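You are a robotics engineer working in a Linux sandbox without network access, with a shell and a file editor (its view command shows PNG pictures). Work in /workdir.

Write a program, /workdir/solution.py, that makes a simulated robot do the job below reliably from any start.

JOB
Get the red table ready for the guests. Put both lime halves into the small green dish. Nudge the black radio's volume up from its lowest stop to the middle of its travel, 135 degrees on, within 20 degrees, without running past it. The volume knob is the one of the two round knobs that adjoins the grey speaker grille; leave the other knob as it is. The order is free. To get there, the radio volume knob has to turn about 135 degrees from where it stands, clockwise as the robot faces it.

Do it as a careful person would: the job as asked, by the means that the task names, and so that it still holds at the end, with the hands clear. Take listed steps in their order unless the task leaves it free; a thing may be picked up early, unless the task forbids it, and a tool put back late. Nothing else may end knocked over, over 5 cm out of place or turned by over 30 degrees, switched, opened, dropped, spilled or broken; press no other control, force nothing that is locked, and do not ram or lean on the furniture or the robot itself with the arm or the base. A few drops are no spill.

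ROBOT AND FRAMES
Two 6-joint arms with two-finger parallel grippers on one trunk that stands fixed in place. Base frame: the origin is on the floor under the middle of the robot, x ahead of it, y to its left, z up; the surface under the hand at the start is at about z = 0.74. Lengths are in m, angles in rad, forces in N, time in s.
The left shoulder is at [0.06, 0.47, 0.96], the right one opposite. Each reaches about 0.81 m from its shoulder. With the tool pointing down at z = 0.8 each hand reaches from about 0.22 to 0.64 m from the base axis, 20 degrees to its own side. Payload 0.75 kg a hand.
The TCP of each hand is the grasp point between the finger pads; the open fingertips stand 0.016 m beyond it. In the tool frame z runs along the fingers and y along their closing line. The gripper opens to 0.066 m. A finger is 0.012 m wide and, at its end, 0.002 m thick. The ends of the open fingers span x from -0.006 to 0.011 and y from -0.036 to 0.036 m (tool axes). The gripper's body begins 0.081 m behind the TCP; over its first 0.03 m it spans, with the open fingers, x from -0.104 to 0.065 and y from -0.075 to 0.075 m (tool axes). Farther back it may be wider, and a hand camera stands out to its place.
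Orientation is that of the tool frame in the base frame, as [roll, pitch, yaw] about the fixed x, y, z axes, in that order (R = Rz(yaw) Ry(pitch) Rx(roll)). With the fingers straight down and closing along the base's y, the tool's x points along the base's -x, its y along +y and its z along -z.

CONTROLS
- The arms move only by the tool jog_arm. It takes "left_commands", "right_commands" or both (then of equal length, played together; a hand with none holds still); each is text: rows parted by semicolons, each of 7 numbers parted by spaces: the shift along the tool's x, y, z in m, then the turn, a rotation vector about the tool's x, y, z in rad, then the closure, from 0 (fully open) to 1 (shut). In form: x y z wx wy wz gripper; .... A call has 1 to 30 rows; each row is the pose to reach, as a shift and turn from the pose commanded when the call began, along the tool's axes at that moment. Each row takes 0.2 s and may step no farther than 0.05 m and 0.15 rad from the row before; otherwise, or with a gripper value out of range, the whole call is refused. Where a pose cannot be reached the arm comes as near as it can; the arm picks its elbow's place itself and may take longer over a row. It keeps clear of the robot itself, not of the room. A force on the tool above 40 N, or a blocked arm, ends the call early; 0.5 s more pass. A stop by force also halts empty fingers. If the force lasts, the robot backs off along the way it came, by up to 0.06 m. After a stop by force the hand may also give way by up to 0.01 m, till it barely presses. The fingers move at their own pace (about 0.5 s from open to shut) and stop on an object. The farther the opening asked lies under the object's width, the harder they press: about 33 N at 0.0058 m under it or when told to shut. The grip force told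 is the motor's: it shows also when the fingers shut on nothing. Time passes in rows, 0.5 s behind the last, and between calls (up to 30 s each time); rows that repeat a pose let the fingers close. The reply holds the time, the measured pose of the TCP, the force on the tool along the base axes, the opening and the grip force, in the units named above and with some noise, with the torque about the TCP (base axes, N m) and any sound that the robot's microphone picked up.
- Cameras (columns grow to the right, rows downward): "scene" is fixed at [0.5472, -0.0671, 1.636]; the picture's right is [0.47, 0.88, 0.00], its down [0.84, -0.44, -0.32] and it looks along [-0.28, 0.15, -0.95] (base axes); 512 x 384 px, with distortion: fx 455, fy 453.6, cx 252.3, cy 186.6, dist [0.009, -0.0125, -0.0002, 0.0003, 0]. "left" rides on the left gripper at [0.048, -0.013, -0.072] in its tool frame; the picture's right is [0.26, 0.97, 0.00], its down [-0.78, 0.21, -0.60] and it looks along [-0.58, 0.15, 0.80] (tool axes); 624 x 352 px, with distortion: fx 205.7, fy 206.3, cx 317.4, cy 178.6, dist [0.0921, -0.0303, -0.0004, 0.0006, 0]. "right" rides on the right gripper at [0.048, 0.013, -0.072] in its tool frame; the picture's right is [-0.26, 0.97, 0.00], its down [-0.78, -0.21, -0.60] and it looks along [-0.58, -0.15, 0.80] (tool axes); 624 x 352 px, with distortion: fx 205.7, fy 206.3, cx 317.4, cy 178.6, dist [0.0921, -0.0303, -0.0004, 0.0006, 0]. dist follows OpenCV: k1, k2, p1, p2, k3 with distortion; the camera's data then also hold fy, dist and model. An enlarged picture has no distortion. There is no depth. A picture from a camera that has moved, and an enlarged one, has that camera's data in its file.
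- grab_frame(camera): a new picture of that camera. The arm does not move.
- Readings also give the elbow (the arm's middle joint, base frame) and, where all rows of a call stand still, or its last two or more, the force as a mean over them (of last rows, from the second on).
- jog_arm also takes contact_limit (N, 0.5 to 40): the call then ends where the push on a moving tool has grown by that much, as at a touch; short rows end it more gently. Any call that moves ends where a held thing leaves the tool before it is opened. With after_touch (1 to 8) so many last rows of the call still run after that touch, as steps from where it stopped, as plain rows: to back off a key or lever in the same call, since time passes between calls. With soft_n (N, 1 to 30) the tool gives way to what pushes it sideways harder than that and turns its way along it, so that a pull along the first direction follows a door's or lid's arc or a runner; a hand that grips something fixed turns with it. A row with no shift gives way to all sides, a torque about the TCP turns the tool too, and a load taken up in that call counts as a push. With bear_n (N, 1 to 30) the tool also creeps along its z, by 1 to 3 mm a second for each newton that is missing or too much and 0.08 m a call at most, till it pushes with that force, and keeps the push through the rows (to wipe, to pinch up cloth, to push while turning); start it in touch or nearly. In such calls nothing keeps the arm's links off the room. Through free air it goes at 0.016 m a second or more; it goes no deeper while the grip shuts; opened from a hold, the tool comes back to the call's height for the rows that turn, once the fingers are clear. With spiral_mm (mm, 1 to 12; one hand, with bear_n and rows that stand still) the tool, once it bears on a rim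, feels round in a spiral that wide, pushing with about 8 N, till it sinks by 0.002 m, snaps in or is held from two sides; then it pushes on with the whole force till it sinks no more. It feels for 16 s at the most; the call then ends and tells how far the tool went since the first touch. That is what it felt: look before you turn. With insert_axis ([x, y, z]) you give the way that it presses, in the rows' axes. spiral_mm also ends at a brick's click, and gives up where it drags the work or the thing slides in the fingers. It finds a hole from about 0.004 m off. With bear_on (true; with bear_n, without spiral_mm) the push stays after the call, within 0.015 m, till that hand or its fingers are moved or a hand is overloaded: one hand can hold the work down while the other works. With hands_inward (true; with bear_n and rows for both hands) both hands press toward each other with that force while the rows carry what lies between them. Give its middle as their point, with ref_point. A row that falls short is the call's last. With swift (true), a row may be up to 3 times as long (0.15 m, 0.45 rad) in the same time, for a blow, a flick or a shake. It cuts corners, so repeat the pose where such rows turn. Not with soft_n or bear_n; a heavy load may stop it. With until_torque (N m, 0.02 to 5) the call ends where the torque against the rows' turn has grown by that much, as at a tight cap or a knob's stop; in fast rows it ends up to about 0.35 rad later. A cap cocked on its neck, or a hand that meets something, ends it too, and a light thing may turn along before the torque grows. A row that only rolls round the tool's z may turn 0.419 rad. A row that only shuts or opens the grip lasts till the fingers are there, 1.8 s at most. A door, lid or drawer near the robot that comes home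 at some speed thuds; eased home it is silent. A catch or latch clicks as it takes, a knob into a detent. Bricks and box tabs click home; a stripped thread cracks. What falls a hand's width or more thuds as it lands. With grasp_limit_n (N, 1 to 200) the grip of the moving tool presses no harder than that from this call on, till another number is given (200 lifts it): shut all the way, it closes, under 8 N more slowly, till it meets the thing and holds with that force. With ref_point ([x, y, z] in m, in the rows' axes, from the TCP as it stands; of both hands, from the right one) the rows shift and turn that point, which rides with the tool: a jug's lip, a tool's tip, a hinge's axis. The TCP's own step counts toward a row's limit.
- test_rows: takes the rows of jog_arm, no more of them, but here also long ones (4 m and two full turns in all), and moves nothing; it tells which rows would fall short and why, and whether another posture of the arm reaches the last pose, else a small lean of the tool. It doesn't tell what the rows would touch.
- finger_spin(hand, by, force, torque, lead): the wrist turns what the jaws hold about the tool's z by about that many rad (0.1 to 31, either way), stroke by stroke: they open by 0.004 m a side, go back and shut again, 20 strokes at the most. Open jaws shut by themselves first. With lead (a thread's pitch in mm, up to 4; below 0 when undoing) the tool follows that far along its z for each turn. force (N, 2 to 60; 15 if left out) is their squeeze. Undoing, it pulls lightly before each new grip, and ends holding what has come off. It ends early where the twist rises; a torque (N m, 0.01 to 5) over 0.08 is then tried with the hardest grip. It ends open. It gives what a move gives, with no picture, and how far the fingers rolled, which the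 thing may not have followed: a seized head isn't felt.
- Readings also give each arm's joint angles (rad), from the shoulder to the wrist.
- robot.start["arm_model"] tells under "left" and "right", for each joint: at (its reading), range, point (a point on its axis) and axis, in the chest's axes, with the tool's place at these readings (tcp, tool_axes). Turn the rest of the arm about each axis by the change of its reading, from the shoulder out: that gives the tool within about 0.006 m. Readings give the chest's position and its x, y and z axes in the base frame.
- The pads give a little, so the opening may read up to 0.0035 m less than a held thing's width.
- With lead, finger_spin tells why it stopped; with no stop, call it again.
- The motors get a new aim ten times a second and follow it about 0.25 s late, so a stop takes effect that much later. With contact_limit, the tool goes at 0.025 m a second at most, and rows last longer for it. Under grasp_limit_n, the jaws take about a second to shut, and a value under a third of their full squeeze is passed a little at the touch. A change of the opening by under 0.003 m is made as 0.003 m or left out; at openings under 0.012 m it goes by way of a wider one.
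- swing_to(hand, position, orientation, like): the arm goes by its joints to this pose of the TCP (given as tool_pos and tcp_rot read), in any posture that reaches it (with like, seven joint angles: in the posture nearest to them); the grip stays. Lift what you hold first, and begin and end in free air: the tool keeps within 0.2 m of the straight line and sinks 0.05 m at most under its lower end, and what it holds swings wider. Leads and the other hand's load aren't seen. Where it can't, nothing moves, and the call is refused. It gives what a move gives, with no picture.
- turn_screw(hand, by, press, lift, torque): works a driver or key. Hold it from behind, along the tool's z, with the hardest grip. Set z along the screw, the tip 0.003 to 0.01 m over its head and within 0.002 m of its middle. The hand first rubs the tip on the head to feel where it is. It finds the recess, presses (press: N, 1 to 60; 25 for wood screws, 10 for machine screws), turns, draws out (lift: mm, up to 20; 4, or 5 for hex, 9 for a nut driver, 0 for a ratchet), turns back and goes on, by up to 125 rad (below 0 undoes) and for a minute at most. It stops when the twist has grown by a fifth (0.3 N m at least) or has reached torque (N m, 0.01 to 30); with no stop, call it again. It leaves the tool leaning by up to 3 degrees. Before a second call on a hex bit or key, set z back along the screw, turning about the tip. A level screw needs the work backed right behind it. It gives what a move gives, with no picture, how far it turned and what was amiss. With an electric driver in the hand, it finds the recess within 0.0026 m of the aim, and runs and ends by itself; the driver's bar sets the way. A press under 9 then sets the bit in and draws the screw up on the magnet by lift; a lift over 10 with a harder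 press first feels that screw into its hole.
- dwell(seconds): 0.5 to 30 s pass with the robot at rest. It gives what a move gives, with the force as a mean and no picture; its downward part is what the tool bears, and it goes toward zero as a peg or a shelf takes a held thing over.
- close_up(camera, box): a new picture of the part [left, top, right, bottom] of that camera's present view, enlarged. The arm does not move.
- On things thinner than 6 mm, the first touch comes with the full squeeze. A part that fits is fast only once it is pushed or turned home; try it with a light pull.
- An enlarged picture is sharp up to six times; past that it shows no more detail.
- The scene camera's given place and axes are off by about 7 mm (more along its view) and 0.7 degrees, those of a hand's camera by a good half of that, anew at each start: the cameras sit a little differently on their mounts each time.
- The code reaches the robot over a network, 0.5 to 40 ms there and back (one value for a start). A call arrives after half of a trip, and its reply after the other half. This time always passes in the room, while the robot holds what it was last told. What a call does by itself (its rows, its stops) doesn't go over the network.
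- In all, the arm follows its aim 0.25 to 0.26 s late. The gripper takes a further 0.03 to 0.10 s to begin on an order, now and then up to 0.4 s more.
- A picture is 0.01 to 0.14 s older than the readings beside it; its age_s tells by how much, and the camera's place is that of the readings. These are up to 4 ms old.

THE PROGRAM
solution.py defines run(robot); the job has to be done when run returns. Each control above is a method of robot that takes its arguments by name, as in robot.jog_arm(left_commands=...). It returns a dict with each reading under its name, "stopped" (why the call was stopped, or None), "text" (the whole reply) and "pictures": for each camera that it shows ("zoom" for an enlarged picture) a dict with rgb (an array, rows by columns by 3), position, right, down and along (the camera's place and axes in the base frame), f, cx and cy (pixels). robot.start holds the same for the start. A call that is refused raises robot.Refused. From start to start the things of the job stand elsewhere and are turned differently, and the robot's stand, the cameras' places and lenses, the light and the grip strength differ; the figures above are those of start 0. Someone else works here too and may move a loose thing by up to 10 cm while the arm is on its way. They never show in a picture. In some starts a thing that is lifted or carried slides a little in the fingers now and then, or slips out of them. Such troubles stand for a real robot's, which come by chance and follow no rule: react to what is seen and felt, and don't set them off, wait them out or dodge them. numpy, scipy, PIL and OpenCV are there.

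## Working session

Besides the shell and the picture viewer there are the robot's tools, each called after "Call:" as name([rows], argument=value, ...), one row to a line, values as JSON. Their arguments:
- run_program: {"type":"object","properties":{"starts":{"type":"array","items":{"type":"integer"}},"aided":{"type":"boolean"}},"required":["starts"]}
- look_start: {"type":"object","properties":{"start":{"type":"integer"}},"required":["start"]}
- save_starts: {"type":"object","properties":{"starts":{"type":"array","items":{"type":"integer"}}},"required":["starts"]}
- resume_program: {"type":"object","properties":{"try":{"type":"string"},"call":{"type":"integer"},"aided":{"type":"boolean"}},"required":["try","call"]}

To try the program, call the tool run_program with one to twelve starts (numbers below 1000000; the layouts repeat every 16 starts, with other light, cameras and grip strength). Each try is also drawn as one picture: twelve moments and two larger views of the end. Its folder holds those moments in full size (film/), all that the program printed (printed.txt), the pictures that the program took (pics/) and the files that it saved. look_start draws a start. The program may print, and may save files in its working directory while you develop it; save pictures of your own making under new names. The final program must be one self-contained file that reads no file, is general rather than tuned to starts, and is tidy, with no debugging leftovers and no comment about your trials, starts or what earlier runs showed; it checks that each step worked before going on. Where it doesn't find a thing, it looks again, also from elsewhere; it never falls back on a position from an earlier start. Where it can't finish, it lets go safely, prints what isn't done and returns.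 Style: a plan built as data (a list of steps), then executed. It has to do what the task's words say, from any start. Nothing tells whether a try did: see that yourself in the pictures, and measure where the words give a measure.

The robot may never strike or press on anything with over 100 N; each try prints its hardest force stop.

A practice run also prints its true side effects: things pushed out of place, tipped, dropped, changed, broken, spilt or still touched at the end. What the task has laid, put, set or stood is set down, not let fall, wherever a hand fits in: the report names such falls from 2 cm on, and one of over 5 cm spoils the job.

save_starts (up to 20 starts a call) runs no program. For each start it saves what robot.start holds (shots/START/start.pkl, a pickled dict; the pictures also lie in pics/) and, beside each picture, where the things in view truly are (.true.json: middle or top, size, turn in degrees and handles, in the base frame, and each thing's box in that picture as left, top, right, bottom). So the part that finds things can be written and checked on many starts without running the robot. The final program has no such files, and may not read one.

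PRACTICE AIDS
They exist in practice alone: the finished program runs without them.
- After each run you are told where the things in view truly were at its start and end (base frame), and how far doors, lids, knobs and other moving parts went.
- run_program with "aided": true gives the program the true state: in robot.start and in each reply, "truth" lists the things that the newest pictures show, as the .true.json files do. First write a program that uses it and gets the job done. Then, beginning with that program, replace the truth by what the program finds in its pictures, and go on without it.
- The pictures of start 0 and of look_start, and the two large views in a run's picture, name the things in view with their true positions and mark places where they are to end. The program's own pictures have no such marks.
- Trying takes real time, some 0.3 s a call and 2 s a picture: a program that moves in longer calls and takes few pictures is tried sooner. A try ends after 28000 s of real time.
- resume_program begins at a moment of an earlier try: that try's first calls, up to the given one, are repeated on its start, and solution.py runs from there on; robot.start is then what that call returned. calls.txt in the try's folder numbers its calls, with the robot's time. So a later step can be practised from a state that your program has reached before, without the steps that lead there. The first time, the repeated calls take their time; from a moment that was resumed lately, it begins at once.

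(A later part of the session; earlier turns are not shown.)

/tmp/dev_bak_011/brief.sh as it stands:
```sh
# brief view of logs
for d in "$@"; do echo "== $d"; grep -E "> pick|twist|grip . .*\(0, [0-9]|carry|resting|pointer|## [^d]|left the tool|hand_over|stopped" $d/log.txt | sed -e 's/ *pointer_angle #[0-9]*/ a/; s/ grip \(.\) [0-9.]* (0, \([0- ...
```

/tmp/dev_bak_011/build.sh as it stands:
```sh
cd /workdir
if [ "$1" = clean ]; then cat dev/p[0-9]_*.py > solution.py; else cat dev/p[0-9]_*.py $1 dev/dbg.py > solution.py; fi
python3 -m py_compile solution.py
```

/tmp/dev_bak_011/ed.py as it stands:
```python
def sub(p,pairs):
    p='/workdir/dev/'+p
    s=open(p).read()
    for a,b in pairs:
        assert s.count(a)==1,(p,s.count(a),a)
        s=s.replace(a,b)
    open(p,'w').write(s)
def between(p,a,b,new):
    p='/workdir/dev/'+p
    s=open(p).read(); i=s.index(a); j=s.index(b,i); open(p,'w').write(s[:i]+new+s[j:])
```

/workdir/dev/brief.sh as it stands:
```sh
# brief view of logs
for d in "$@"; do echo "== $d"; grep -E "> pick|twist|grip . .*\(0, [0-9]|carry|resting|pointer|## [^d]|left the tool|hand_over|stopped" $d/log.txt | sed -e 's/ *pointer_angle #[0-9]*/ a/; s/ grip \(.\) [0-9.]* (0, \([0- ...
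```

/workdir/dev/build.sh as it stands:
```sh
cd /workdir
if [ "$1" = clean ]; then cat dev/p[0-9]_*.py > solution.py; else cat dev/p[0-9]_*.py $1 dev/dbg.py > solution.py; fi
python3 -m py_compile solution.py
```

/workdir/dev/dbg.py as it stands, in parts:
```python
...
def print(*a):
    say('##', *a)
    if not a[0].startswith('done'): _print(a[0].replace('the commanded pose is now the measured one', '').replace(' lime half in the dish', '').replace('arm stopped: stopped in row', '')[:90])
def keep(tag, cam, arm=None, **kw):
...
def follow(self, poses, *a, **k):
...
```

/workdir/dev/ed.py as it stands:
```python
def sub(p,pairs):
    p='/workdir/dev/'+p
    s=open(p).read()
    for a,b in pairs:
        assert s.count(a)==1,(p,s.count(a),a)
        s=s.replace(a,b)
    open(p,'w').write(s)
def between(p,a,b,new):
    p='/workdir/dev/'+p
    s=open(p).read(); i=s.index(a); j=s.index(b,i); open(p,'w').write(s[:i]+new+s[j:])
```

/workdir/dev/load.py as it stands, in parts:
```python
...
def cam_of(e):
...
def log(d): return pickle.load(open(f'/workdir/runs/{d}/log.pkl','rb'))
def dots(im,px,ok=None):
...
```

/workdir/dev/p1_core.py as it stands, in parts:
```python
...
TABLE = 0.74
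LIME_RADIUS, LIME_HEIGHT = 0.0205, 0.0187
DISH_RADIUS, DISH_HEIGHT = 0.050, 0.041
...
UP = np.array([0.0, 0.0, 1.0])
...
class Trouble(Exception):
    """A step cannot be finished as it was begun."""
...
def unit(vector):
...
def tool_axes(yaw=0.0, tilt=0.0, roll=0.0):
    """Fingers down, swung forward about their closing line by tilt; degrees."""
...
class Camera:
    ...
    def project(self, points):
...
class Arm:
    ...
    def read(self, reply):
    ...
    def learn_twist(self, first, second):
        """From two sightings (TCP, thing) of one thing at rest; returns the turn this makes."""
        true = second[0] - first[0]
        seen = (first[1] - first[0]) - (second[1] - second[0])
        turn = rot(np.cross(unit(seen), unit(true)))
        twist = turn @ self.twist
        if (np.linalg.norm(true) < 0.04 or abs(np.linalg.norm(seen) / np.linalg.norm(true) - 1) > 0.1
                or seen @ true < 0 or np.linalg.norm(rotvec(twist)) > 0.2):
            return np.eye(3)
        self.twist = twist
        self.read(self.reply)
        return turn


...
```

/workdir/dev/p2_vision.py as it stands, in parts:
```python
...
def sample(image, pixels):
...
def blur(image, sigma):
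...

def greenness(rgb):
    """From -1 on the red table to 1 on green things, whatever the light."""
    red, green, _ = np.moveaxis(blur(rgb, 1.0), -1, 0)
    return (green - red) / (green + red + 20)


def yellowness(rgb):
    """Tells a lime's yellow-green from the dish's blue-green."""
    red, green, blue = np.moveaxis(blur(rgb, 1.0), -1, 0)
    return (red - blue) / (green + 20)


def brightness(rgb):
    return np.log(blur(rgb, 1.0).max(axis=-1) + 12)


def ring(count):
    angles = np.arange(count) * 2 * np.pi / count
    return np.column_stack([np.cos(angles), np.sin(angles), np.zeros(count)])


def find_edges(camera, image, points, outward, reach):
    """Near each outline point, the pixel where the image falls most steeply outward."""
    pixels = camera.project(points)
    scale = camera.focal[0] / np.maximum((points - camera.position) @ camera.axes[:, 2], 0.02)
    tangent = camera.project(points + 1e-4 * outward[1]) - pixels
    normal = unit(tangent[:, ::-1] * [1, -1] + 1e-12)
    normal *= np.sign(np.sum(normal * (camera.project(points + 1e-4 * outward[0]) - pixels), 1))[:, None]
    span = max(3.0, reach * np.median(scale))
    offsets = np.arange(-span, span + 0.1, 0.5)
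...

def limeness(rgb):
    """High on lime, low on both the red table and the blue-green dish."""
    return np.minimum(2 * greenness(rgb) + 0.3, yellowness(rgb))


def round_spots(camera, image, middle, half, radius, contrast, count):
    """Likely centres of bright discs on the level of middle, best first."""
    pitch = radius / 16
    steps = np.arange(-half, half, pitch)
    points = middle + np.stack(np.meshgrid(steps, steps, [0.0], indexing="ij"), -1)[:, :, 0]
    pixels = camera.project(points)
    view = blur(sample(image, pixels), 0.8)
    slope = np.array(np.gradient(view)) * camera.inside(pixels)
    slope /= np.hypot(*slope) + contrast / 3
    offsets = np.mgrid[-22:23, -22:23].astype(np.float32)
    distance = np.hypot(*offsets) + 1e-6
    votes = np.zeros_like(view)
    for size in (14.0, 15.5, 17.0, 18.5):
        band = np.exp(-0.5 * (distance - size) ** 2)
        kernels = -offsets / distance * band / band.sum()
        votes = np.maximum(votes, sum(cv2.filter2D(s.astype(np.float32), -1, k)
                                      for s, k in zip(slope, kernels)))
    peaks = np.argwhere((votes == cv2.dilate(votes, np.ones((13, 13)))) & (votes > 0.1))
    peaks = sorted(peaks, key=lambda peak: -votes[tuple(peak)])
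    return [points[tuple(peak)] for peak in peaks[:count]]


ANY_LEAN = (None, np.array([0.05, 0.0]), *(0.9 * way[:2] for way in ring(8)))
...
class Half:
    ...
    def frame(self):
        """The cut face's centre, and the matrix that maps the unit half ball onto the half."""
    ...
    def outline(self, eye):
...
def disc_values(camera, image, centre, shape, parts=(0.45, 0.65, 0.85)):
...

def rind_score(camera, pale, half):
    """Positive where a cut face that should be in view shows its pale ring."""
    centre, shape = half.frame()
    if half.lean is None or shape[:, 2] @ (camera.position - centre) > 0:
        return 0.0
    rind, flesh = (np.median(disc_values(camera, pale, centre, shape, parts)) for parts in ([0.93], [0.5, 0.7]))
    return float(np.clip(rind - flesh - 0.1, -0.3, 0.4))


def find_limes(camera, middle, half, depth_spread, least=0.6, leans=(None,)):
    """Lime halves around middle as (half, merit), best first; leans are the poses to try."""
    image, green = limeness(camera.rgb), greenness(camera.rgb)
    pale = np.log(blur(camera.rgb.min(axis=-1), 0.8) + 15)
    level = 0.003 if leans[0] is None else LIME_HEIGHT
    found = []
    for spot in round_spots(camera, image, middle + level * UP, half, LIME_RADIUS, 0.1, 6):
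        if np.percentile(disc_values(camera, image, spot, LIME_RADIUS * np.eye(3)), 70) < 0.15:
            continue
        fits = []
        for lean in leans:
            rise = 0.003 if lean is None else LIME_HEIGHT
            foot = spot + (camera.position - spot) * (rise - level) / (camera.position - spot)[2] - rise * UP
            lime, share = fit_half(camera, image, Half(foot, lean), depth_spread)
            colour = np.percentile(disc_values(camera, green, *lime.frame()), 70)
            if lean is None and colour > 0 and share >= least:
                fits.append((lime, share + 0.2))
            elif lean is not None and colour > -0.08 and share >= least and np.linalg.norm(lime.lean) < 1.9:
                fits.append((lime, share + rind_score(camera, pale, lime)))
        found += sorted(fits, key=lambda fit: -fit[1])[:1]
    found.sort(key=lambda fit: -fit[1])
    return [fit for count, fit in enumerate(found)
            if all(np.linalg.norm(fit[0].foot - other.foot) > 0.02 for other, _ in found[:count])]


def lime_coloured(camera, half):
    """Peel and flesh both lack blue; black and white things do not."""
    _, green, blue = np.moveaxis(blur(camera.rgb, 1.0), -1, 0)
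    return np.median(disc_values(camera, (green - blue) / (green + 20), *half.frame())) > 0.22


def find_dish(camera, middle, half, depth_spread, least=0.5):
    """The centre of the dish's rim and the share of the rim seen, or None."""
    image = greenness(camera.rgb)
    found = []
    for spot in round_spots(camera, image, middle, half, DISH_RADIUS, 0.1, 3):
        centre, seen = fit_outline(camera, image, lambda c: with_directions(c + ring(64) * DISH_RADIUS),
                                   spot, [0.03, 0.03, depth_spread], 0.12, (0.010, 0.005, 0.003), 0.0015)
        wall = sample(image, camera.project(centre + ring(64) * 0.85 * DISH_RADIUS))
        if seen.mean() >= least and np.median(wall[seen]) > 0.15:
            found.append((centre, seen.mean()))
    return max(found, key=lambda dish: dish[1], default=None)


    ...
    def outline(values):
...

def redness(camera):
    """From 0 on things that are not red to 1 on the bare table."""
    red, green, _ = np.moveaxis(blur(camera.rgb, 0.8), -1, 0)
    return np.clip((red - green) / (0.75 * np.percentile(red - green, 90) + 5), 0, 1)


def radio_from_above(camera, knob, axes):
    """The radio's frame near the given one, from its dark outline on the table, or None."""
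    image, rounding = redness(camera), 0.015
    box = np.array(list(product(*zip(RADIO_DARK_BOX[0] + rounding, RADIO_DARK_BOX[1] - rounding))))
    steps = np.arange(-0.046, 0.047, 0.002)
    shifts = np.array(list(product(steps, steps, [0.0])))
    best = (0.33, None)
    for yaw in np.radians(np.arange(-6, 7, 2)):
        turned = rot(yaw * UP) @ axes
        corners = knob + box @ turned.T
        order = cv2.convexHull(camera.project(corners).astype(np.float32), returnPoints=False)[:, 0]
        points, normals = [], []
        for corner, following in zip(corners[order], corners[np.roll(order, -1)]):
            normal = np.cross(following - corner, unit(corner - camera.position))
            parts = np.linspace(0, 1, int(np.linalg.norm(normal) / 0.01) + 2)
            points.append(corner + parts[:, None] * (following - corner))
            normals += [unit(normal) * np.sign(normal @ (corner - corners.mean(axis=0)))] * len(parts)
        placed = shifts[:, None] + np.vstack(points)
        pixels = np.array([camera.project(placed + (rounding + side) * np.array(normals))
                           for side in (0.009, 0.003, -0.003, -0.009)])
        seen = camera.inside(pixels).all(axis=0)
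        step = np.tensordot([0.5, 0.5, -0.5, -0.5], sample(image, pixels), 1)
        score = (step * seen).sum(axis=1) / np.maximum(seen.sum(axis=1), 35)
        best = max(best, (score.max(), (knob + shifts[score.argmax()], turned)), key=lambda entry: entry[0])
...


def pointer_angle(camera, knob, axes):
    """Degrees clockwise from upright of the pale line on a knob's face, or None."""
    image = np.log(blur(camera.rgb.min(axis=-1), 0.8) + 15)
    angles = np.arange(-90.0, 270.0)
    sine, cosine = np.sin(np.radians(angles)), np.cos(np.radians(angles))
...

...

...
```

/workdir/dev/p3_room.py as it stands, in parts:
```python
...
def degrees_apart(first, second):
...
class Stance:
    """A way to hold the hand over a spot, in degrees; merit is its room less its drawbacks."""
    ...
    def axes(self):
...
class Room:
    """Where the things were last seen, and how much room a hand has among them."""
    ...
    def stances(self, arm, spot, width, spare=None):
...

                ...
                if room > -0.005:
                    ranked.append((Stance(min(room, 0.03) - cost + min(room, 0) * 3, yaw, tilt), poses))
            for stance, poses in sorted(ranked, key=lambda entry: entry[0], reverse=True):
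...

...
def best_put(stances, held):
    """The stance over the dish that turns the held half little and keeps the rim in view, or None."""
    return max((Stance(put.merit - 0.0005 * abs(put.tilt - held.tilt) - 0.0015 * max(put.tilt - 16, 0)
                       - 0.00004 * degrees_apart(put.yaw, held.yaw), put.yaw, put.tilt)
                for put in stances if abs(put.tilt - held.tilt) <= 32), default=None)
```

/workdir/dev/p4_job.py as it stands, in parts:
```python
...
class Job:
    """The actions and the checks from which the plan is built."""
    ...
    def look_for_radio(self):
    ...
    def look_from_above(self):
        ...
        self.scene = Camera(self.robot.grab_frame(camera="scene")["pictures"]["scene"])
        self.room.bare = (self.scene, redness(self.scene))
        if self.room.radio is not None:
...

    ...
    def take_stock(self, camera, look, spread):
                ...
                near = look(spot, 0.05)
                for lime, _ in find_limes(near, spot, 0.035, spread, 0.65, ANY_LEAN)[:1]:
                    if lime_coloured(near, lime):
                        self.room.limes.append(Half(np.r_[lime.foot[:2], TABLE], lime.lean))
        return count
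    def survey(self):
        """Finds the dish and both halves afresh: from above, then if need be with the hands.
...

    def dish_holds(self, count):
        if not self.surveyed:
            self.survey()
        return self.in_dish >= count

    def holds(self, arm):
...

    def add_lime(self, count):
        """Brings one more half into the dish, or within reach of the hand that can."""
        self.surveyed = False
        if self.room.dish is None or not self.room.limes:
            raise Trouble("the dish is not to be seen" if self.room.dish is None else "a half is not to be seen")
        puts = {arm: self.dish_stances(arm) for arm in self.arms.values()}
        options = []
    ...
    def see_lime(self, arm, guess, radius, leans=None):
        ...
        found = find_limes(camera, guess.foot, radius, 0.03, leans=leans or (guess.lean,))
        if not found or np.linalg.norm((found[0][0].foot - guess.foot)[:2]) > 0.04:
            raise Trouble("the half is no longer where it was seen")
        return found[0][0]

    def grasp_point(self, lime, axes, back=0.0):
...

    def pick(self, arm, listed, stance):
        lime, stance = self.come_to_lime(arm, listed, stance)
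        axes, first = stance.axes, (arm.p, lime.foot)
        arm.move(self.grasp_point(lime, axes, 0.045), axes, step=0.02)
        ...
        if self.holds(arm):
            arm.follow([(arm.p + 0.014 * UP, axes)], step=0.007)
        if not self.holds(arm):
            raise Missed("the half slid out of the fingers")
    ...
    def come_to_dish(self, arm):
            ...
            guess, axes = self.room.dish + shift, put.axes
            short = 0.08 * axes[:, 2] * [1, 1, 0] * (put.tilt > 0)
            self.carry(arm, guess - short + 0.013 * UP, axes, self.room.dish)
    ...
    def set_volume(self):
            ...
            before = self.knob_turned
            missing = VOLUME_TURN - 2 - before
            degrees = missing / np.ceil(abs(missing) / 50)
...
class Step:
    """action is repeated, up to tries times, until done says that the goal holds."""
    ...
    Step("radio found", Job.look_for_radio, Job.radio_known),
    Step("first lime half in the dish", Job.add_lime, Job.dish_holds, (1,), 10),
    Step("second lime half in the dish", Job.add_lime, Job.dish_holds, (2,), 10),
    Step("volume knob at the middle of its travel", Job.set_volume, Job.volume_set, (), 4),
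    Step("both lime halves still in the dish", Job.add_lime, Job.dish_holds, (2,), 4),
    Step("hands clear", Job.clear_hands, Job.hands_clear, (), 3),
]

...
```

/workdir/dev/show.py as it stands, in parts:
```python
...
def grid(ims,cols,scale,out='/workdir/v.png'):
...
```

```bash
cd /workdir; python3 - <<'E'
exec(open('dev/ed.py').read())
between('p2_vision.py','def rind_score','def find_limes','''def rind_score(camera, pale, half):
    """Positive where the pale ring of the cut face shows, or does not, as the pose would have it."""
    centre, shape = half.frame()
    if half.lean is None:
        pixels = camera.project(half.outline(camera.position)[0])
        middle = pixels.mean(axis=0)
        rind, flesh = (np.median(sample(pale, middle + part * (pixels - middle))) for part in (0.92, 0.65))
        return float(0.2 - 2 * max(rind - flesh, 0))
    if shape[:, 2] @ (camera.position - centre) > 0:
        return 0.0
    rind, flesh = (np.median(disc_values(camera, pale, centre, shape, parts)) for parts in ([0.93], [0.5, 0.7]))
    return float(np.clip(rind - flesh - 0.1, -0.3, 0.4))


''')
sub('p2_vision.py',[('''            if lean is None and colour > 0 and share >= least:
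                fits.append((lime, share + 0.2))
            elif lean is not None and colour > -0.08 and share >= least and np.linalg.norm(lime.lean) < 1.9:
                fits.append((lime, share + rind_score(camera, pale, lime)))
''','''            plausible = colour > 0 if lean is None else colour > -0.08 and np.linalg.norm(lime.lean) < 1.9
            if plausible and share >= least:
                fits.append((lime, share + rind_score(camera, pale, lime)))
''')])
sub('p3_room.py',[("Stance(min(room, 0.03) - cost + min(room, 0) * 3, yaw, tilt)","Stance(min(4 * room, room, 0.022) - cost, yaw, tilt)"),
('''    return max((Stance(put.merit - 0.0005 * abs(put.tilt - held.tilt) - 0.0015 * max(put.tilt - 16, 0)
                       - 0.00004 * degrees_apart(put.yaw, held.yaw), put.yaw, put.tilt)
                for put in stances if abs(put.tilt - held.tilt) <= 32), default=None)
''','''    def cost(put):
        steep = max(0.0015 * (put.tilt - 16), 0.0008 * (-put.tilt - 16), 0)
        return steep + 0.0005 * abs(put.tilt - held.tilt) + 0.00004 * degrees_apart(put.yaw, held.yaw)

    return max((Stance(put.merit - cost(put), put.yaw, put.tilt)
                for put in stances if abs(put.tilt - held.tilt) <= 32), default=None)
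''')])
sub('p4_job.py',[('''            arm.follow([(arm.p + 0.014 * UP, axes)], step=0.007)
''','''            away = (listed.foot - self.room.dish) * [1, 1, 0]
            under_rim = max(DISH_RADIUS + LIME_RADIUS + 0.008 - np.linalg.norm(away), 0)
            arm.follow([(arm.p + under_rim * unit(away) + 0.014 * UP, axes)], step=0.007)
'''),
("VOLUME_TURN - 2 - before","VOLUME_TURN - 4 - before"),
('''    def dish_holds(self, count):
        if not self.surveyed:
            self.survey()
        return self.in_dish >= count
''','''    def dish_filled(self):
        if not self.surveyed:
            self.survey()
        return self.in_dish == 2
'''),
("def add_lime(self, count):","def add_lime(self):"),
('''    Step("first lime half in the dish", Job.add_lime, Job.dish_holds, (1,), 10),
    Step("second lime half in the dish", Job.add_lime, Job.dish_holds, (2,), 10),
    Step("volume knob at the middle of its travel", Job.set_volume, Job.volume_set, (), 4),
    Step("both lime halves still in the dish", Job.add_lime, Job.dish_holds, (2,), 4),
    Step("hands clear", Job.clear_hands, Job.hands_clear, (), 3),
''','''    Step("both lime halves in the dish", Job.add_lime, Job.dish_filled, tries=24),
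    Step("volume knob at the middle of its travel", Job.set_volume, Job.volume_set, tries=4),
    Step("both lime halves still in the dish", Job.add_lime, Job.dish_filled, tries=6),
    Step("hands clear", Job.clear_hands, Job.hands_clear, tries=3),
''')])
sub('dbg.py',[(".replace(' lime half in the dish', '')",".replace('both lime halves in the dish', '')")])
sub('brief.sh',[("s/carry yaw/c/;","s/carry yaw/c/; s/both lime halves in the dish//;")])
E
cat > dev/x_hand.py <<'E'

_ds = Job.dish_stances
_st = Room.stances
_hov = Job.hand_over
STATE = {'over': 0}
def ds(self, arm):
    if arm.hand == 'right': return []
    return [s for s in _ds(self, arm) if s.tilt == 40] or _ds(self, arm)
def st(self, arm, spot, width, spare=None):
    if arm.hand == 'left' and isinstance(spare, Half) and not STATE['over']: return []
    return _st(self, arm, spot, width, spare)
def hov(self, arm):
    _hov(self, arm); STATE['over'] = 1
Job.dish_stances, Room.stances, Job.hand_over = ds, st, hov
PLAN = [s for s in PLAN if 'volume' not in s.goal and 'still' not in s.goal]
PLAN[4].tries = 8
E
sh dev/build.sh dev/x_hand.py; echo ok
```

```text
ok
```

Call:
run_program(starts=[17,27,19])

```text
start 17: the program ran to its end; ended at 150 s after 94 calls; force stops 0; side effects: none; picture: runs/013_start17/film.png
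truly, at the start (base frame, m): lime half middle [0.3, -0.122, 0.75], turned -173.0 degrees; lime dish middle [0.472, 0.157, 0.76], turned -180.0 degrees; lime half middle [0.334, 0.15, 0.75], turned 117.0 degrees; radio volume knob middle [0.511, -0.202, 0.796], turned to 0.0 degrees (shut 0.0, open 270.0); radio middle [0.562, -0.15, 0.836], turned -90.0 degrees; radio tuning knob middle [0.511, -0.249, 0.796], turned to 0.0 degrees (shut 0.0, open 270.0); domino 3-3 middle [0.36, -0.336, 0.744], turned 87.0 degrees; domino 0-4 middle [0.3, -0.336, 0.744], turned 92.0 degrees; domino 1-3 middle [0.42, -0.336, 0.744], turned 91.0 degrees; domino 1-6 middle [0.36, -0.37, 0.744], turned 89.0 degrees; domino 4-6 middle [0.3, -0.37, 0.744], turned 94.0 degrees; domino 6-6 middle [0.48, -0.336, 0.744], turned 86.0 degrees; domino 1-2 middle [0.42, -0.37, 0.744], turned 93.0 degrees; domino 4-5 middle [0.36, -0.404, 0.744], turned 91.0 degrees; domino 0-0 middle [0.3, -0.404, 0.744], turned 87.0 degrees; domino 0-1 middle [0.48, -0.37, 0.744], turned 88.0 degrees
truly, at the end (base frame, m): lime half middle [0.488, 0.149, 0.766], turned -157.0 degrees; lime dish middle [0.472, 0.162, 0.76], turned -177.0 degrees; lime half middle [0.473, 0.163, 0.754], turned 133.0 degrees; radio volume knob middle [0.511, -0.202, 0.796], turned to 0.0 degrees (shut 0.0, open 270.0); domino 0-0 middle [0.3, -0.404, 0.744], turned 87.0 degrees; domino 2-4 middle [0.3, -0.438, 0.744], turned 89.0 degrees; domino 4-6 middle [0.3, -0.37, 0.744], turned 94.0 degrees; domino 2-6 middle [0.3, -0.472, 0.744], turned 91.0 degrees; domino 0-4 middle [0.3, -0.336, 0.744], turned 92.0 degrees; domino 3-5 middle [0.3, -0.506, 0.744], turned 93.0 degrees; domino 4-5 middle [0.36, -0.404, 0.744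], turned 91.0 degrees; domino 3-4 middle [0.36, -0.438, 0.744], turned 93.0 degrees; domino 1-6 middle [0.36, -0.37, 0.744], turned 89.0 degrees; domino 2-5 middle [0.36, -0.472, 0.744], turned 86.0 degrees; domino 0-3 middle [0.3, -0.54, 0.744], turned 86.0 degrees; domino 3-3 middle [0.36, -0.336, 0.744], turned 87.0 degrees
truly, parts that move: radio volume knob turns from 0 (shut) to 270 (open) degrees: 0 at the start, 0 to 0 on the way, 0 at the end; radio tuning knob turns from 0 (shut) to 270 (open) degrees: 0 at the start, 0 to 0 on the way, 0 at the end

start 27: the program ran to its end; ended at 338 s after 217 calls; force stops 0; side effects: none; picture: runs/013_start27/film.png
truly, at the start (base frame, m): lime half middle [0.257, -0.06, 0.75], turned 72.0 degrees; lime dish middle [0.467, 0.126, 0.76], turned 178.0 degrees; lime half middle [0.34, 0.14, 0.75], turned 179.0 degrees; radio volume knob middle [0.461, -0.202, 0.796], turned to 0.0 degrees (shut 0.0, open 270.0); radio middle [0.512, -0.15, 0.836], turned -90.0 degrees; radio tuning knob middle [0.461, -0.249, 0.796], turned to 0.0 degrees (shut 0.0, open 270.0); domino 1-3 middle [0.37, -0.336, 0.744], turned 91.0 degrees; domino 6-6 middle [0.43, -0.336, 0.744], turned 86.0 degrees; domino 3-3 middle [0.31, -0.336, 0.744], turned 87.0 degrees; domino 1-2 middle [0.37, -0.37, 0.744], turned 93.0 degrees; domino 0-1 middle [0.43, -0.37, 0.744], turned 88.0 degrees; domino 1-6 middle [0.31, -0.37, 0.744], turned 89.0 degrees; domino 0-4 middle [0.25, -0.336, 0.744], turned 92.0 degrees; domino 0-6 middle [0.37, -0.404, 0.744], turned 86.0 degrees; domino 0-2 middle [0.43, -0.404, 0.744], turned 90.0 degrees; domino 4-6 middle [0.25, -0.37, 0.744], turned 94.0 degrees
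truly, at the end (base frame, m): lime half middle [0.463, 0.134, 0.754], turned -159.0 degrees; lime dish middle [0.468, 0.127, 0.76], turned 179.0 degrees; lime half middle [0.485, 0.123, 0.764], turned -104.0 degrees; radio volume knob middle [0.461, -0.202, 0.796], turned to 0.0 degrees (shut 0.0, open 270.0); domino 2-4 middle [0.25, -0.438, 0.744], turned 89.0 degrees; domino 0-0 middle [0.25, -0.404, 0.744], turned 87.0 degrees; domino 3-4 middle [0.31, -0.438, 0.744], turned 93.0 degrees; domino 4-5 middle [0.31, -0.404, 0.744], turned 91.0 degrees; domino 2-6 middle [0.25, -0.472, 0.744], turned 91.0 degrees; domino 4-6 middle [0.25, -0.37, 0.744], turned 94.0 degrees; domino 2-5 middle [0.31, -0.472, 0.744], turned 86.0 degrees; domino 1-6 middle [0.31, -0.37, 0.744], turned 89.0 degrees; domino 3-5 middle [0.25, -0.506, 0.744], turned 93.0 degrees; domino 2-3 middle [0.31, -0.506, 0.744], turned 88.0 degrees; domino 0-4 middle [0.25, -0.336, 0.744], turned 92.0 degrees; domino 3-3 middle [0.31, -0.336, 0.744], turned 87.0 degrees
truly, parts that move: radio volume knob turns from 0 (shut) to 270 (open) degrees: 0 at the start, 0 to 0 on the way, 0 at the end; radio tuning knob turns from 0 (shut) to 270 (open) degrees: 0 at the start, 0 to 0 on the way, 0 at the end
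: the left  3 (left hand): the held thing left the tool; 
: the left  22 (left hand): the held thing left the tool; 
: the half is no longer where it was seen
: the half is no longer where it was seen
: the left  23 (left hand): the held thing left the tool;

start 19: the program ran to its end; ended at 353 s after 187 calls; force stops 0; side effects: none; picture: runs/013_start19/film.png
truly, at the start (base frame, m): lime half middle [0.33, -0.038, 0.75], turned 82.0 degrees; lime dish middle [0.493, 0.094, 0.76], turned 30.0 degrees; lime half middle [0.266, 0.098, 0.75], turned 47.0 degrees; radio volume knob middle [0.511, -0.202, 0.796], turned to 0.0 degrees (shut 0.0, open 270.0); radio middle [0.562, -0.15, 0.836], turned -90.0 degrees; radio tuning knob middle [0.511, -0.249, 0.796], turned to 0.0 degrees (shut 0.0, open 270.0); domino 3-3 middle [0.36, -0.336, 0.744], turned 87.0 degrees; domino 1-3 middle [0.42, -0.336, 0.744], turned 91.0 degrees; domino 0-4 middle [0.3, -0.336, 0.744], turned 92.0 degrees; domino 6-6 middle [0.48, -0.336, 0.744], turned 86.0 degrees; domino 1-6 middle [0.36, -0.37, 0.744], turned 89.0 degrees; domino 1-2 middle [0.42, -0.37, 0.744], turned 93.0 degrees; domino 4-6 middle [0.3, -0.37, 0.744], turned 94.0 degrees; domino 0-1 middle [0.48, -0.37, 0.744], turned 88.0 degrees; domino 4-5 middle [0.36, -0.404, 0.744], turned 91.0 degrees; domino 0-6 middle [0.42, -0.404, 0.744], turned 86.0 degrees
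truly, at the end (base frame, m): lime half middle [0.499, 0.091, 0.754], turned 171.0 degrees; lime dish middle [0.499, 0.092, 0.76], turned 28.0 degrees; lime half middle [0.519, 0.091, 0.766], turned 105.0 degrees; radio volume knob middle [0.511, -0.202, 0.796], turned to 0.0 degrees (shut 0.0, open 270.0); domino 2-4 middle [0.3, -0.438, 0.744], turned 89.0 degrees; domino 0-0 middle [0.3, -0.404, 0.744], turned 87.0 degrees; domino 2-6 middle [0.3, -0.472, 0.744], turned 91.0 degrees; domino 4-6 middle [0.3, -0.37, 0.744], turned 94.0 degrees; domino 3-5 middle [0.3, -0.506, 0.744], turned 93.0 degrees; domino 3-4 middle [0.36, -0.438, 0.744], turned 93.0 degrees; domino 4-5 middle [0.36, -0.404, 0.744], turned 91.0 degrees; domino 0-4 middle [0.3, -0.336, 0.744], turned 92.0 degrees; domino 2-5 middle [0.36, -0.472, 0.744], turned 86.0 degrees; domino 1-6 middle [0.36, -0.37, 0.744], turned 89.0 degrees; domino 0-3 middle [0.3, -0.54, 0.744], turned 86.0 degrees; domino 2-3 middle [0.36, -0.506, 0.744], turned 88.0 degrees
truly, parts that move: radio volume knob turns from 0 (shut) to 270 (open) degrees: 0 at the start, 0 to 0 on the way, 0 at the end; radio tuning knob turns from 0 (shut) to 270 (open) degrees: 0 at the start, 0 to 0 on the way, 0 at the end
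: the dish is no longer where it was seen
: the dish is no longer where it was seen
```

```bash
cd /workdir; sh dev/brief.sh runs/013_start*; grep -B7 "no longer" runs/013_start27/log.txt runs/013_start19/log.txt -h | cut -c1-150
```

```text
== runs/013_start17

> right [ 0.3031 -0.1262 0.74 ] (30, 0); tw [-1.1 0.7 0.1]; g6 0.0422 3.1 ;> hand_over right; c 30 -0.0;
> left [0.3388 0.1505 0.74 ] (-30, 32); tw [ 0.4 1.7 -0.5]; g6 0.0391 4.1 ; c -20 40.0; rp [ 0.016 -0.006 0.0178];
> left [ 0.3196 -0.0033 0.74 ] (-30, 24); tw [ 0.3 1.8 -0.5]; g6 0.0386 4.2 ; c -20 40.0; rp [ 0.018 -0.014 0.0279];
== runs/013_start19

> right [ 0.339 -0.0376 0.74 ] (30, 0); tw [-1.4 -2.7 0.2]; g6 0.0391 6.2 ;> hand_over right; c 30 -0.0;
> left [0.2767 0.0982 0.74 ] (-110, 32); tw [ 1.3 -0.2 -0.4]; g6 0.0391 9.7 ; c -20 40.0; c -20 40.0;## : the dish is no longer where it was seen; g6 0.0393 5.5 ; c -110 32.0;
> left [ 0.2799 -0.0015 0.74 ] (-110, 24); tw [ 1.3 -1.3 0.1]; g6 0.0387 5.5 ; c -20 40.0; c -20 40.0; c -20 40.0; rp [ 0.018 -0.006 0.0173];
> left [0.2785 0.0978 0.74 ] (-110, 24); tw [-0.2 -2.7 1.2]; g6 0.0387 5.9 ; c -20 40.0; c -20 40.0;## : the dish is no longer where it was seen; g6 0.0387 5.5 ; c -110 24.0;
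> left [0.2815 0.0964 0.74 ] (-90, 40); tw [ 1.3 -1. -0.4]; g6 0.0393 5.5 ; c -20 40.0; rp [ 0.016 -0.008 0.0227];
== runs/013_start27

> right [0.3419 0.129 0.74 ] (70, 32); tw [-2.5 0.7 0.1]; g6 0.0384 5.2 ;> hand_over right; c 30 32.0;
> left [0.3956 0.0516 0.74 ] (-20, 40); tw [1.3 4.9 1.3]; g6 0.0347 4.9 ; SLIP t108.3 r3;## : the left arm stopped: stopped in row 3 (left hand): the held thin; g6 0.0 21.6 ;
> left [ 0.2598 -0.072 0.74 ] (-110, 40); tw [-5.2 6.7 4.4]; g6 0.0376 6.4 ; c -20 40.0; SLIP t146.8 r22;## : the left arm stopped: stopped in row 22 (left hand): the held thi; g6 0.0 23.2 ;
> left [0.36 0.1049 0.74 ] (-90, 40); tw [-6.4 2.7 7. ];## : the half is no longer where it was seen;
> left [0.3599 0.1049 0.74 ] (-90, 32);## : the half is no longer where it was seen;
> left [0.3598 0.1044 0.74 ] (-60, 40); tw [-6.4 2.7 7. ]; g6 0.0372 4.8 ; c -20 40.0; rp [ 0.014 -0.006 0.0177];
> left [0.3923 0.0482 0.74 ] (-100, 8); tw [-4.4 2.6 6.9]; g6 0.0372 3.3 ; c -20 40.0; SLIP t275.7 r23;## : the left arm stopped: stopped in row 23 (left hand): the held thi; g6 0.0 25.3 ;
> left [0.3234 0.1615 0.74 ] (-30, 24); tw [-4.4 4.9 6.1]; g6 0.0393 5.4 ; c -20 40.0; rp [ 0.02 -0.014 0.0194];
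 mv l 173.2 1 [0.35 0.116 0.76 ] e [ 1.2 -0.6 -0.5] F [-8.2, 8.4, 6.8] w 0.066 
 find_limes #36 [(([0.3511, 0.1072, 0.7372]), '', 0.87)]
 mv l 174.5 1 [0.351 0.129 0.774] e [-3.4 3.7 -7.8] F [8.9, -8.6, -9.8] w 0.066 
 mv l 175.2 1 [0.351 0.129 0.774] e [-1.9 0.4 -1.9] F [-3.3, 1.2, -7.5] w 0.066 
 find_limes #37 [(([0.3497, 0.1088, 0.7418]), '', 0.95)]
 mv l 176.5 1 [0.35 0.115 0.76 ] e [ 1.2 -0.2 0.5] F [-8.9, 8.1, 6.7] w 0.066 
 find_limes #38 []
## both lime halves in the dish: the half is no longer where it was seen
--
 find_limes #39 [(([0.3594, 0.1094, 0.7401]), ([-2., -1.]), 1.4), (([0.3917, 0.0523, 0.7399]), ([-4., -8.]), 1.4)]
 find_limes #40 [(([0.3599, 0.1049, 0.7386]), ([57., -8.]), 0.43)]
 find_limes #41 [(([0.3922, 0.0481, 0.7385]), ([51., -9.]), 0.47)]
> pick left [0.3599 0.1049 0.74 ] (-90, 32)
 mv l 193.9 3 [0.36 0.175 0.872] e [ 2.9 -0.7 0.9] F [-10.8, 8.6, 2.6] w 0.066 
 mv l 194.7 1 [0.36 0.164 0.855] e [-1.1 -1.8 1.1] F [-10.7, 8.5, 1.6] w 0.066 
 find_limes #42 [(([0.38 , 0.052 , 0.7435]), '', 1.14), (([0.3517, 0.1101, 0.7393]), '', 1.12)]
## both lime halves in the dish: the half is no longer where it was seen
--
 mv l 133.8 3 [0.44 0.11 0.814] e [-6. -7.3 -2.2] F [-0.8, -2.3, 5.2] w 0.0393 
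 find_dish #29 None
 find_dish #30 (([0.4953, 0.1006, 0.7828]), 0.36)
 carry yaw -20.0 tilt 40.0
 mv l 135.4 1 [0.441 0.12 0.814] e [-1.5 -2.4 -2.3] F [8.6, -11.9, -9.2] w 0.0393 
 find_dish #31 None
 find_dish #32 None
## both lime halves in the dish: the dish is no longer where it was seen
--
 mv l 258.0 3 [0.443 0.108 0.813] e [-6.8 -6.5 -2. ] F [-2.6, 2.5, 6.2] w 0.0387 
 find_dish #59 None
 find_dish #60 (([0.4918, 0.0993, 0.7875]), 0.45)
 carry yaw -20.0 tilt 40.0
 mv l 259.6 1 [0.435 0.12 0.813] e [ 0.3 -1. -0.7] F [8.9, -12.0, -8.1] w 0.0387 
 find_dish #61 None
 find_dish #62 None
## both lime halves in the dish: the dish is no longer where it was seen
```

```bash
cd /workdir; python3 - <<'E'
exec(open('dev/load.py').read())
L=log('013_start27')
ims=[(f'27 {i}',L[i]['cam']['rgb']) for i in (38,40,41,42)]
L=log('013_start19')
ims+=[(f'19 {i}',L[i]['cam']['rgb']) for i in (29,30,31,32)]
grid(ims,4,0.6)
E
```

```text
(no output)
```

View /workdir/v.png

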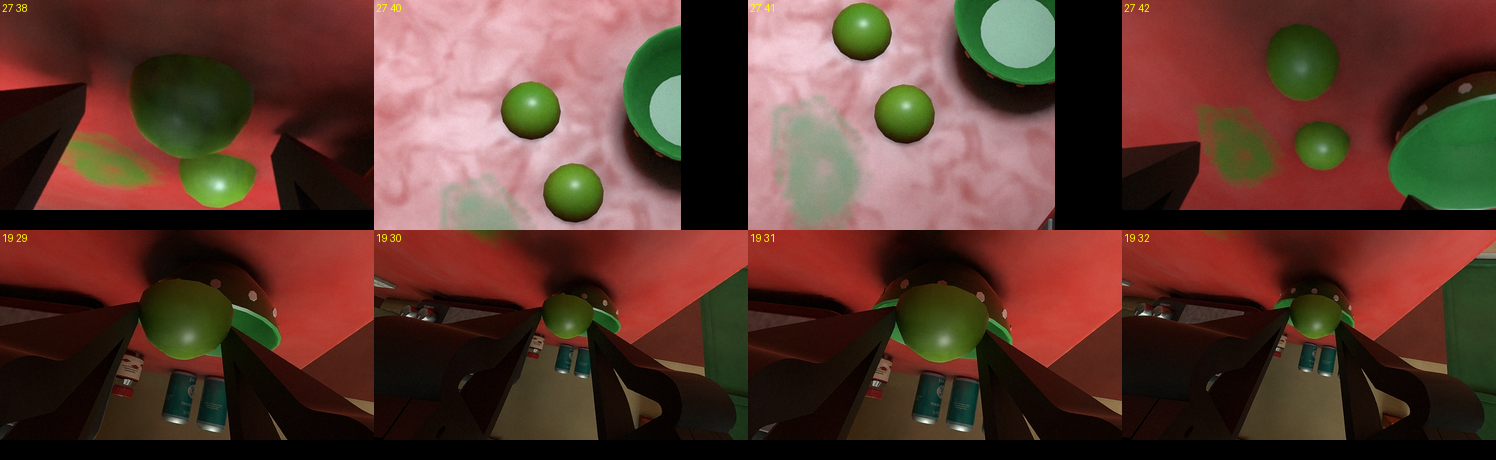

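```bash
cd /workdir; python3 - <<'E'
exec(open('dev/ed.py').read())
between('p2_vision.py','def greenness','def brightness','''def greenness(rgb):
    """From -1 on the red table to 1 on green things, whatever the light."""
    red, green, _ = np.moveaxis(blur(rgb, 1.0), -1, 0)
    return (green - red) / (green + red + 20)


def lack_of_blue(rgb):
    """High on peel and flesh, low on black and white things and on glare."""
    _, green, blue = np.moveaxis(blur(rgb, 1.0), -1, 0)
    return (green - blue) / (green + 20)


def limeness(rgb):
    """High on lime, low on both the red table and the blue-green dish."""
    red, green, blue = np.moveaxis(blur(rgb, 1.0), -1, 0)
    return np.min([2 * greenness(rgb) + 0.3, (red - blue) / (green + 20), 2 * lack_of_blue(rgb) - 0.1], axis=0)


def redness(rgb):
    """From 0 on things that are not red to 1 on the bare table."""
    red, green, _ = np.moveaxis(blur(rgb, 0.8), -1, 0)
    return np.clip((red - green) / (0.75 * np.percentile(red - green, 90) + 5), 0, 1)


def paleness(rgb):
    return np.log(blur(rgb.min(axis=-1), 0.8) + 15)


''')
s=open('dev/p2_vision.py').read()
i=s.rindex('def limeness'); j=s.index('def round_spots'); s=s[:i]+s[j:]
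i=s.index('def redness(camera)'); j=s.index('def radio_from_above'); s=s[:i]+s[j:]
i=s.index('def lime_coloured'); j=s.index('def find_dish'); s=s[:i]+'''def lime_coloured(camera, half):
    return np.median(disc_values(camera, lack_of_blue(camera.rgb), *half.frame())) > 0.22


'''+s[j:]
open('dev/p2_vision.py','w').write(s)
sub('p2_vision.py',[('''    image, green = limeness(camera.rgb), greenness(camera.rgb)
    pale = np.log(blur(camera.rgb.min(axis=-1), 0.8) + 15)
''','''    image, green, pale = limeness(camera.rgb), greenness(camera.rgb), paleness(camera.rgb)
'''),("    image = np.log(blur(camera.rgb.min(axis=-1), 0.8) + 15)\n","    image = paleness(camera.rgb)\n"),
("redness(camera), 0.015","redness(camera.rgb), 0.015")])
sub('p4_job.py',[("redness(self.scene)","redness(self.scene.rgb)"),
('''        if not found or np.linalg.norm((found[0][0].foot - guess.foot)[:2]) > 0.04:
            raise Trouble("the half is no longer where it was seen")
        return found[0][0]
''','''        near = [lime for lime, _ in found if np.linalg.norm((lime.foot - guess.foot)[:2]) < 0.035]
        if not near:
            raise Trouble("the half is no longer where it was seen")
        return near[0]
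'''),
("short = 0.08 * axes[:, 2] * [1, 1, 0] * (put.tilt > 0)","short = 0.018 * np.cross(axes[:, 1], UP) * (put.tilt > 0)"),
('''    def pick(self, arm, listed, stance):
''','''    def pick(self, arm, listed, stance):
        arm.set_twist(np.eye(3))
'''),
('''        self.surveyed = False
        self.look_for_radio()
''','''        self.surveyed = False
        arm.set_twist(np.eye(3))
        self.look_for_radio()
''')])
sub('p1_core.py',[('''        self.twist = twist
        self.read(self.reply)
        return turn
''','''        self.set_twist(twist)
        return turn

    def set_twist(self, twist):
        self.twist = twist
        self.read(self.reply)
''')])
E
cat > dev/an20.py <<'E'
exec(open('dev/load.py').read())
import os,multiprocessing as mp
print(np.cross(tool_axes(-20,30)[:,1],UP),tool_axes(-20,30)[:,2])
def f(d):
    L=log(d); seen=[]; out=[]
    for i,e in enumerate(L):
        if (e['tag']=='scene' and e['radius']==0.05) or (e['tag']=='see_lime' and e['radius']==0.06):
            sc=e['tag']=='scene'
            if sc and any(np.linalg.norm(e['at']-s)<0.004 for s in seen): continue
            if sc: seen.append(e['at'])
            c=cam_of(e); at=e['at']*[1,1,0]+TABLE*UP
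            for h,m in find_limes(c,at,0.035 if sc else 0.06,0.002 if sc else 0.03,0.65,ANY_LEAN)[:1]:
                if not lime_coloured(c,h): continue
                pale=paleness(c.rgb); px=c.project(h.outline(c.position)[0]); mm=px.mean(0)
                v=[np.median(sample(pale,mm+(px-mm)*k)) for k in (0.92,0.88,0.65)]
                if h.lean is not None or m<1.0 or v[0]-v[2]>-0.05: out.append(f"{d} {i} {e['tag']} {h.foot[:2].round(3)} {'flat' if h.lean is None else np.degrees(h.lean).round()} {m:.2f} ring {v[0]-v[2]:.2f} {v[1]-v[2]:.2f}")
    return out
for o in mp.Pool().map(f,[d for d in sorted(os.listdir('runs')) if d[:3] in('010','011','012','013')]): print(*o,sep='\n',end='\n' if o else '')
E
OMP_NUM_THREADS=1 python3 dev/an20.py
```

```text
[ 0.9397 -0.342   0.    ] [ 0.4698 -0.171  -0.866 ]
010_start0 38 see_lime [0.267 0.104] [-13. -65.] 1.38 ring 0.45 0.11
010_start10 29 scene [0.265 0.084] [  0. -68.] 1.21 ring 0.05 -0.05
010_start10 74 see_lime [0.271 0.092] [ -9. -66.] 1.34 ring 0.64 0.40
010_start6 16 scene [0.295 0.121] [11. -0.] 1.11 ring 0.36 0.35
010_start6 27 see_lime [0.291 0.121] [ 5. -1.] 1.40 ring 0.73 0.73
011_start10 29 scene [ 0.369 -0.015] flat 0.99 ring -0.23 -0.22
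011_start27 7 scene [ 0.258 -0.073] [-19.   0.] 0.67 ring -0.09 -0.12
011_start30 78 scene [0.347 0.01 ] [ 4. 29.] 1.40 ring 0.70 0.67
011_start30 82 see_lime [0.343 0.028] [ 6. 37.] 1.28 ring 0.10 -0.00
012_start37 7 scene [0.267 0.22 ] flat 0.91 ring -0.20 -0.18
012_start7 17 scene [0.33  0.114] [ -5. -33.] 1.30 ring 0.74 0.72
013_start19 7 scene [0.277 0.098] flat 0.97 ring -0.32 -0.29
013_start19 35 scene [0.279 0.098] flat 0.97 ring -0.33 -0.29
013_start19 64 scene [0.282 0.097] flat 0.99 ring -0.35 -0.30
013_start27 7 scene [ 0.26  -0.069] [-19.   2.] 0.63 ring -0.09 -0.11
013_start27 13 scene [0.397 0.055] flat 0.89 ring -0.26 -0.25
013_start27 15 see_lime [0.415 0.059] flat 0.97 ring -0.18 -0.15
013_start27 26 see_lime [ 0.241 -0.052] flat 0.99 ring -0.09 -0.10
013_start27 69 see_lime [0.343 0.154] [5. 4.] 1.21 ring 0.72 0.72
```

```bash
cd /workdir; grep -B12 "pick left .0.3234" runs/013_start27/log.txt | cut -c1-170; python3 - <<'E'
exec(open('dev/load.py').read())
L=log('013_start27')
ims=[]
for i in (7,67,68,69):
    e=L[i]; c=cam_of(e); sc=e['tag']=='scene'; at=e['at']*[1,1,0]+TABLE*UP
    im=limeness(c.rgb); v=c.rgb
    for h,m in find_limes(c,at,0.035 if sc else 0.06,0.002 if sc else 0.03,0.3)[:1]:
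        print(i,h.foot,m); v=dots(v,c.project(h.outline(c.position)[0]))
    ims+=[(f'{i}',v),('l',np.dstack([np.clip(im*250+128,0,255).astype(np.uint8)]*3))]
grid(ims,4,0.6)
E
```

```text
 find_dish #63 (([0.4711, 0.1269, 0.769 ]), 1.0)
 limes_in_dish #63 1
 find_limes #63 [(([0.4798, 0.1267, 0.7232]), '', 1.2), (([0.3293, 0.0014, 0.74 ]), ([-28., -45.]), 0.59), (([0.3182, 0.0643, 0.798 ]), ([45., 23.]), 0.48)]
 find_limes #64 []
 mv l 296.7 1 [0.27 0.42 1.03] e [0.2 3.9 0. ] F [10.4, -4.0, 4.1] w 0.066 
 mv r 299.1 1 [ 0.32 -0.12 0.98] e [ 1.3 -1.  1. ] F [-11.2, -13.9, -4.8] w 0.066 
 find_dish #65 (([0.6584, 0.1599, 0.7749]), 0.38)
 find_dish #66 None
 find_limes #66 [(([0.322 , 0.153 , 0.7617]), ([-5., -1.]), 1.23), (([ 0.7491, -0.3318, 0.7467]), ([16., 36.]), 0.65)]
 find_limes #67 [(([0.3234, 0.1615, 0.7513]), ([-5., 2.]), 1.15)]
 find_limes #68 []
 mv r 304.6 1 [ 0.27 -0.42 1.03] e [-0.2 2.1 0.2] F [11.4, 2.6, 4.1] w 0.066 
> pick left [0.3234 0.1615 0.74 ] (-30, 24)
7 [ 0.2596 -0.0674  0.7383] 0.825
67 [0.3234 0.1615 0.7655] -0.3581293225288391
69 [0.3421 0.1543 0.758 ] -0.03901431957880652
```

View /workdir/v.png

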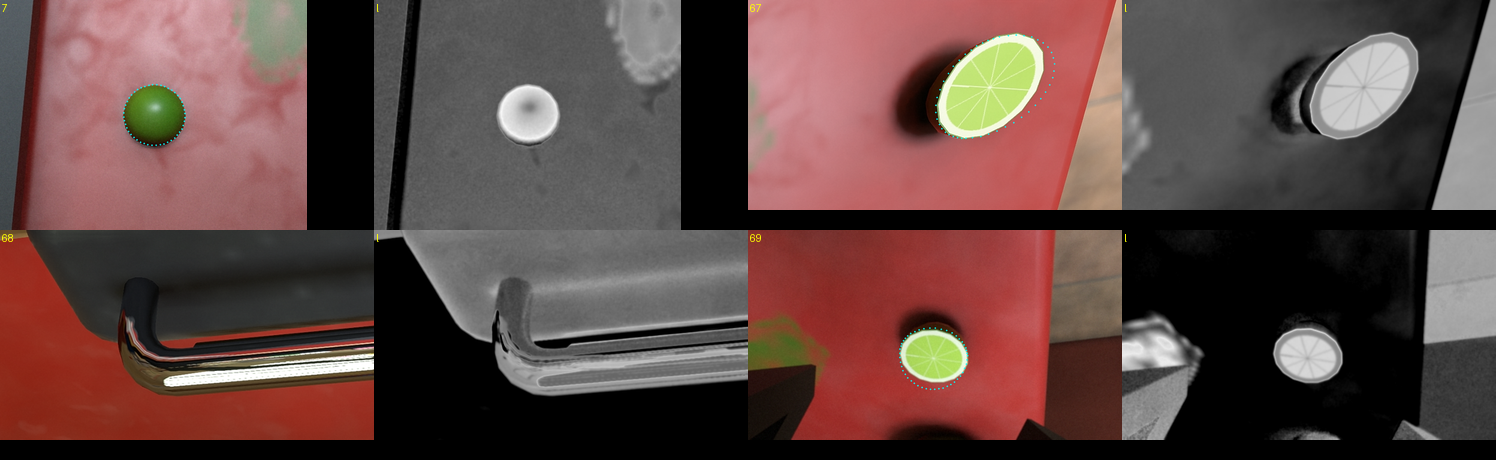

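```bash
cd /workdir; python3 - <<'E'
exec(open('dev/ed.py').read())
sub('p4_job.py',[('''                for lime, _ in find_limes(near, spot, 0.035, spread, 0.65, ANY_LEAN)[:1]:
                    if lime_coloured(near, lime):
''','''                for lime, merit in find_limes(near, spot, 0.035, spread, 0.5, ANY_LEAN)[:1]:
                    if merit > 0.6 and lime_coloured(near, lime):
''')])
E
sh dev/build.sh
```

```text
(no output)
```

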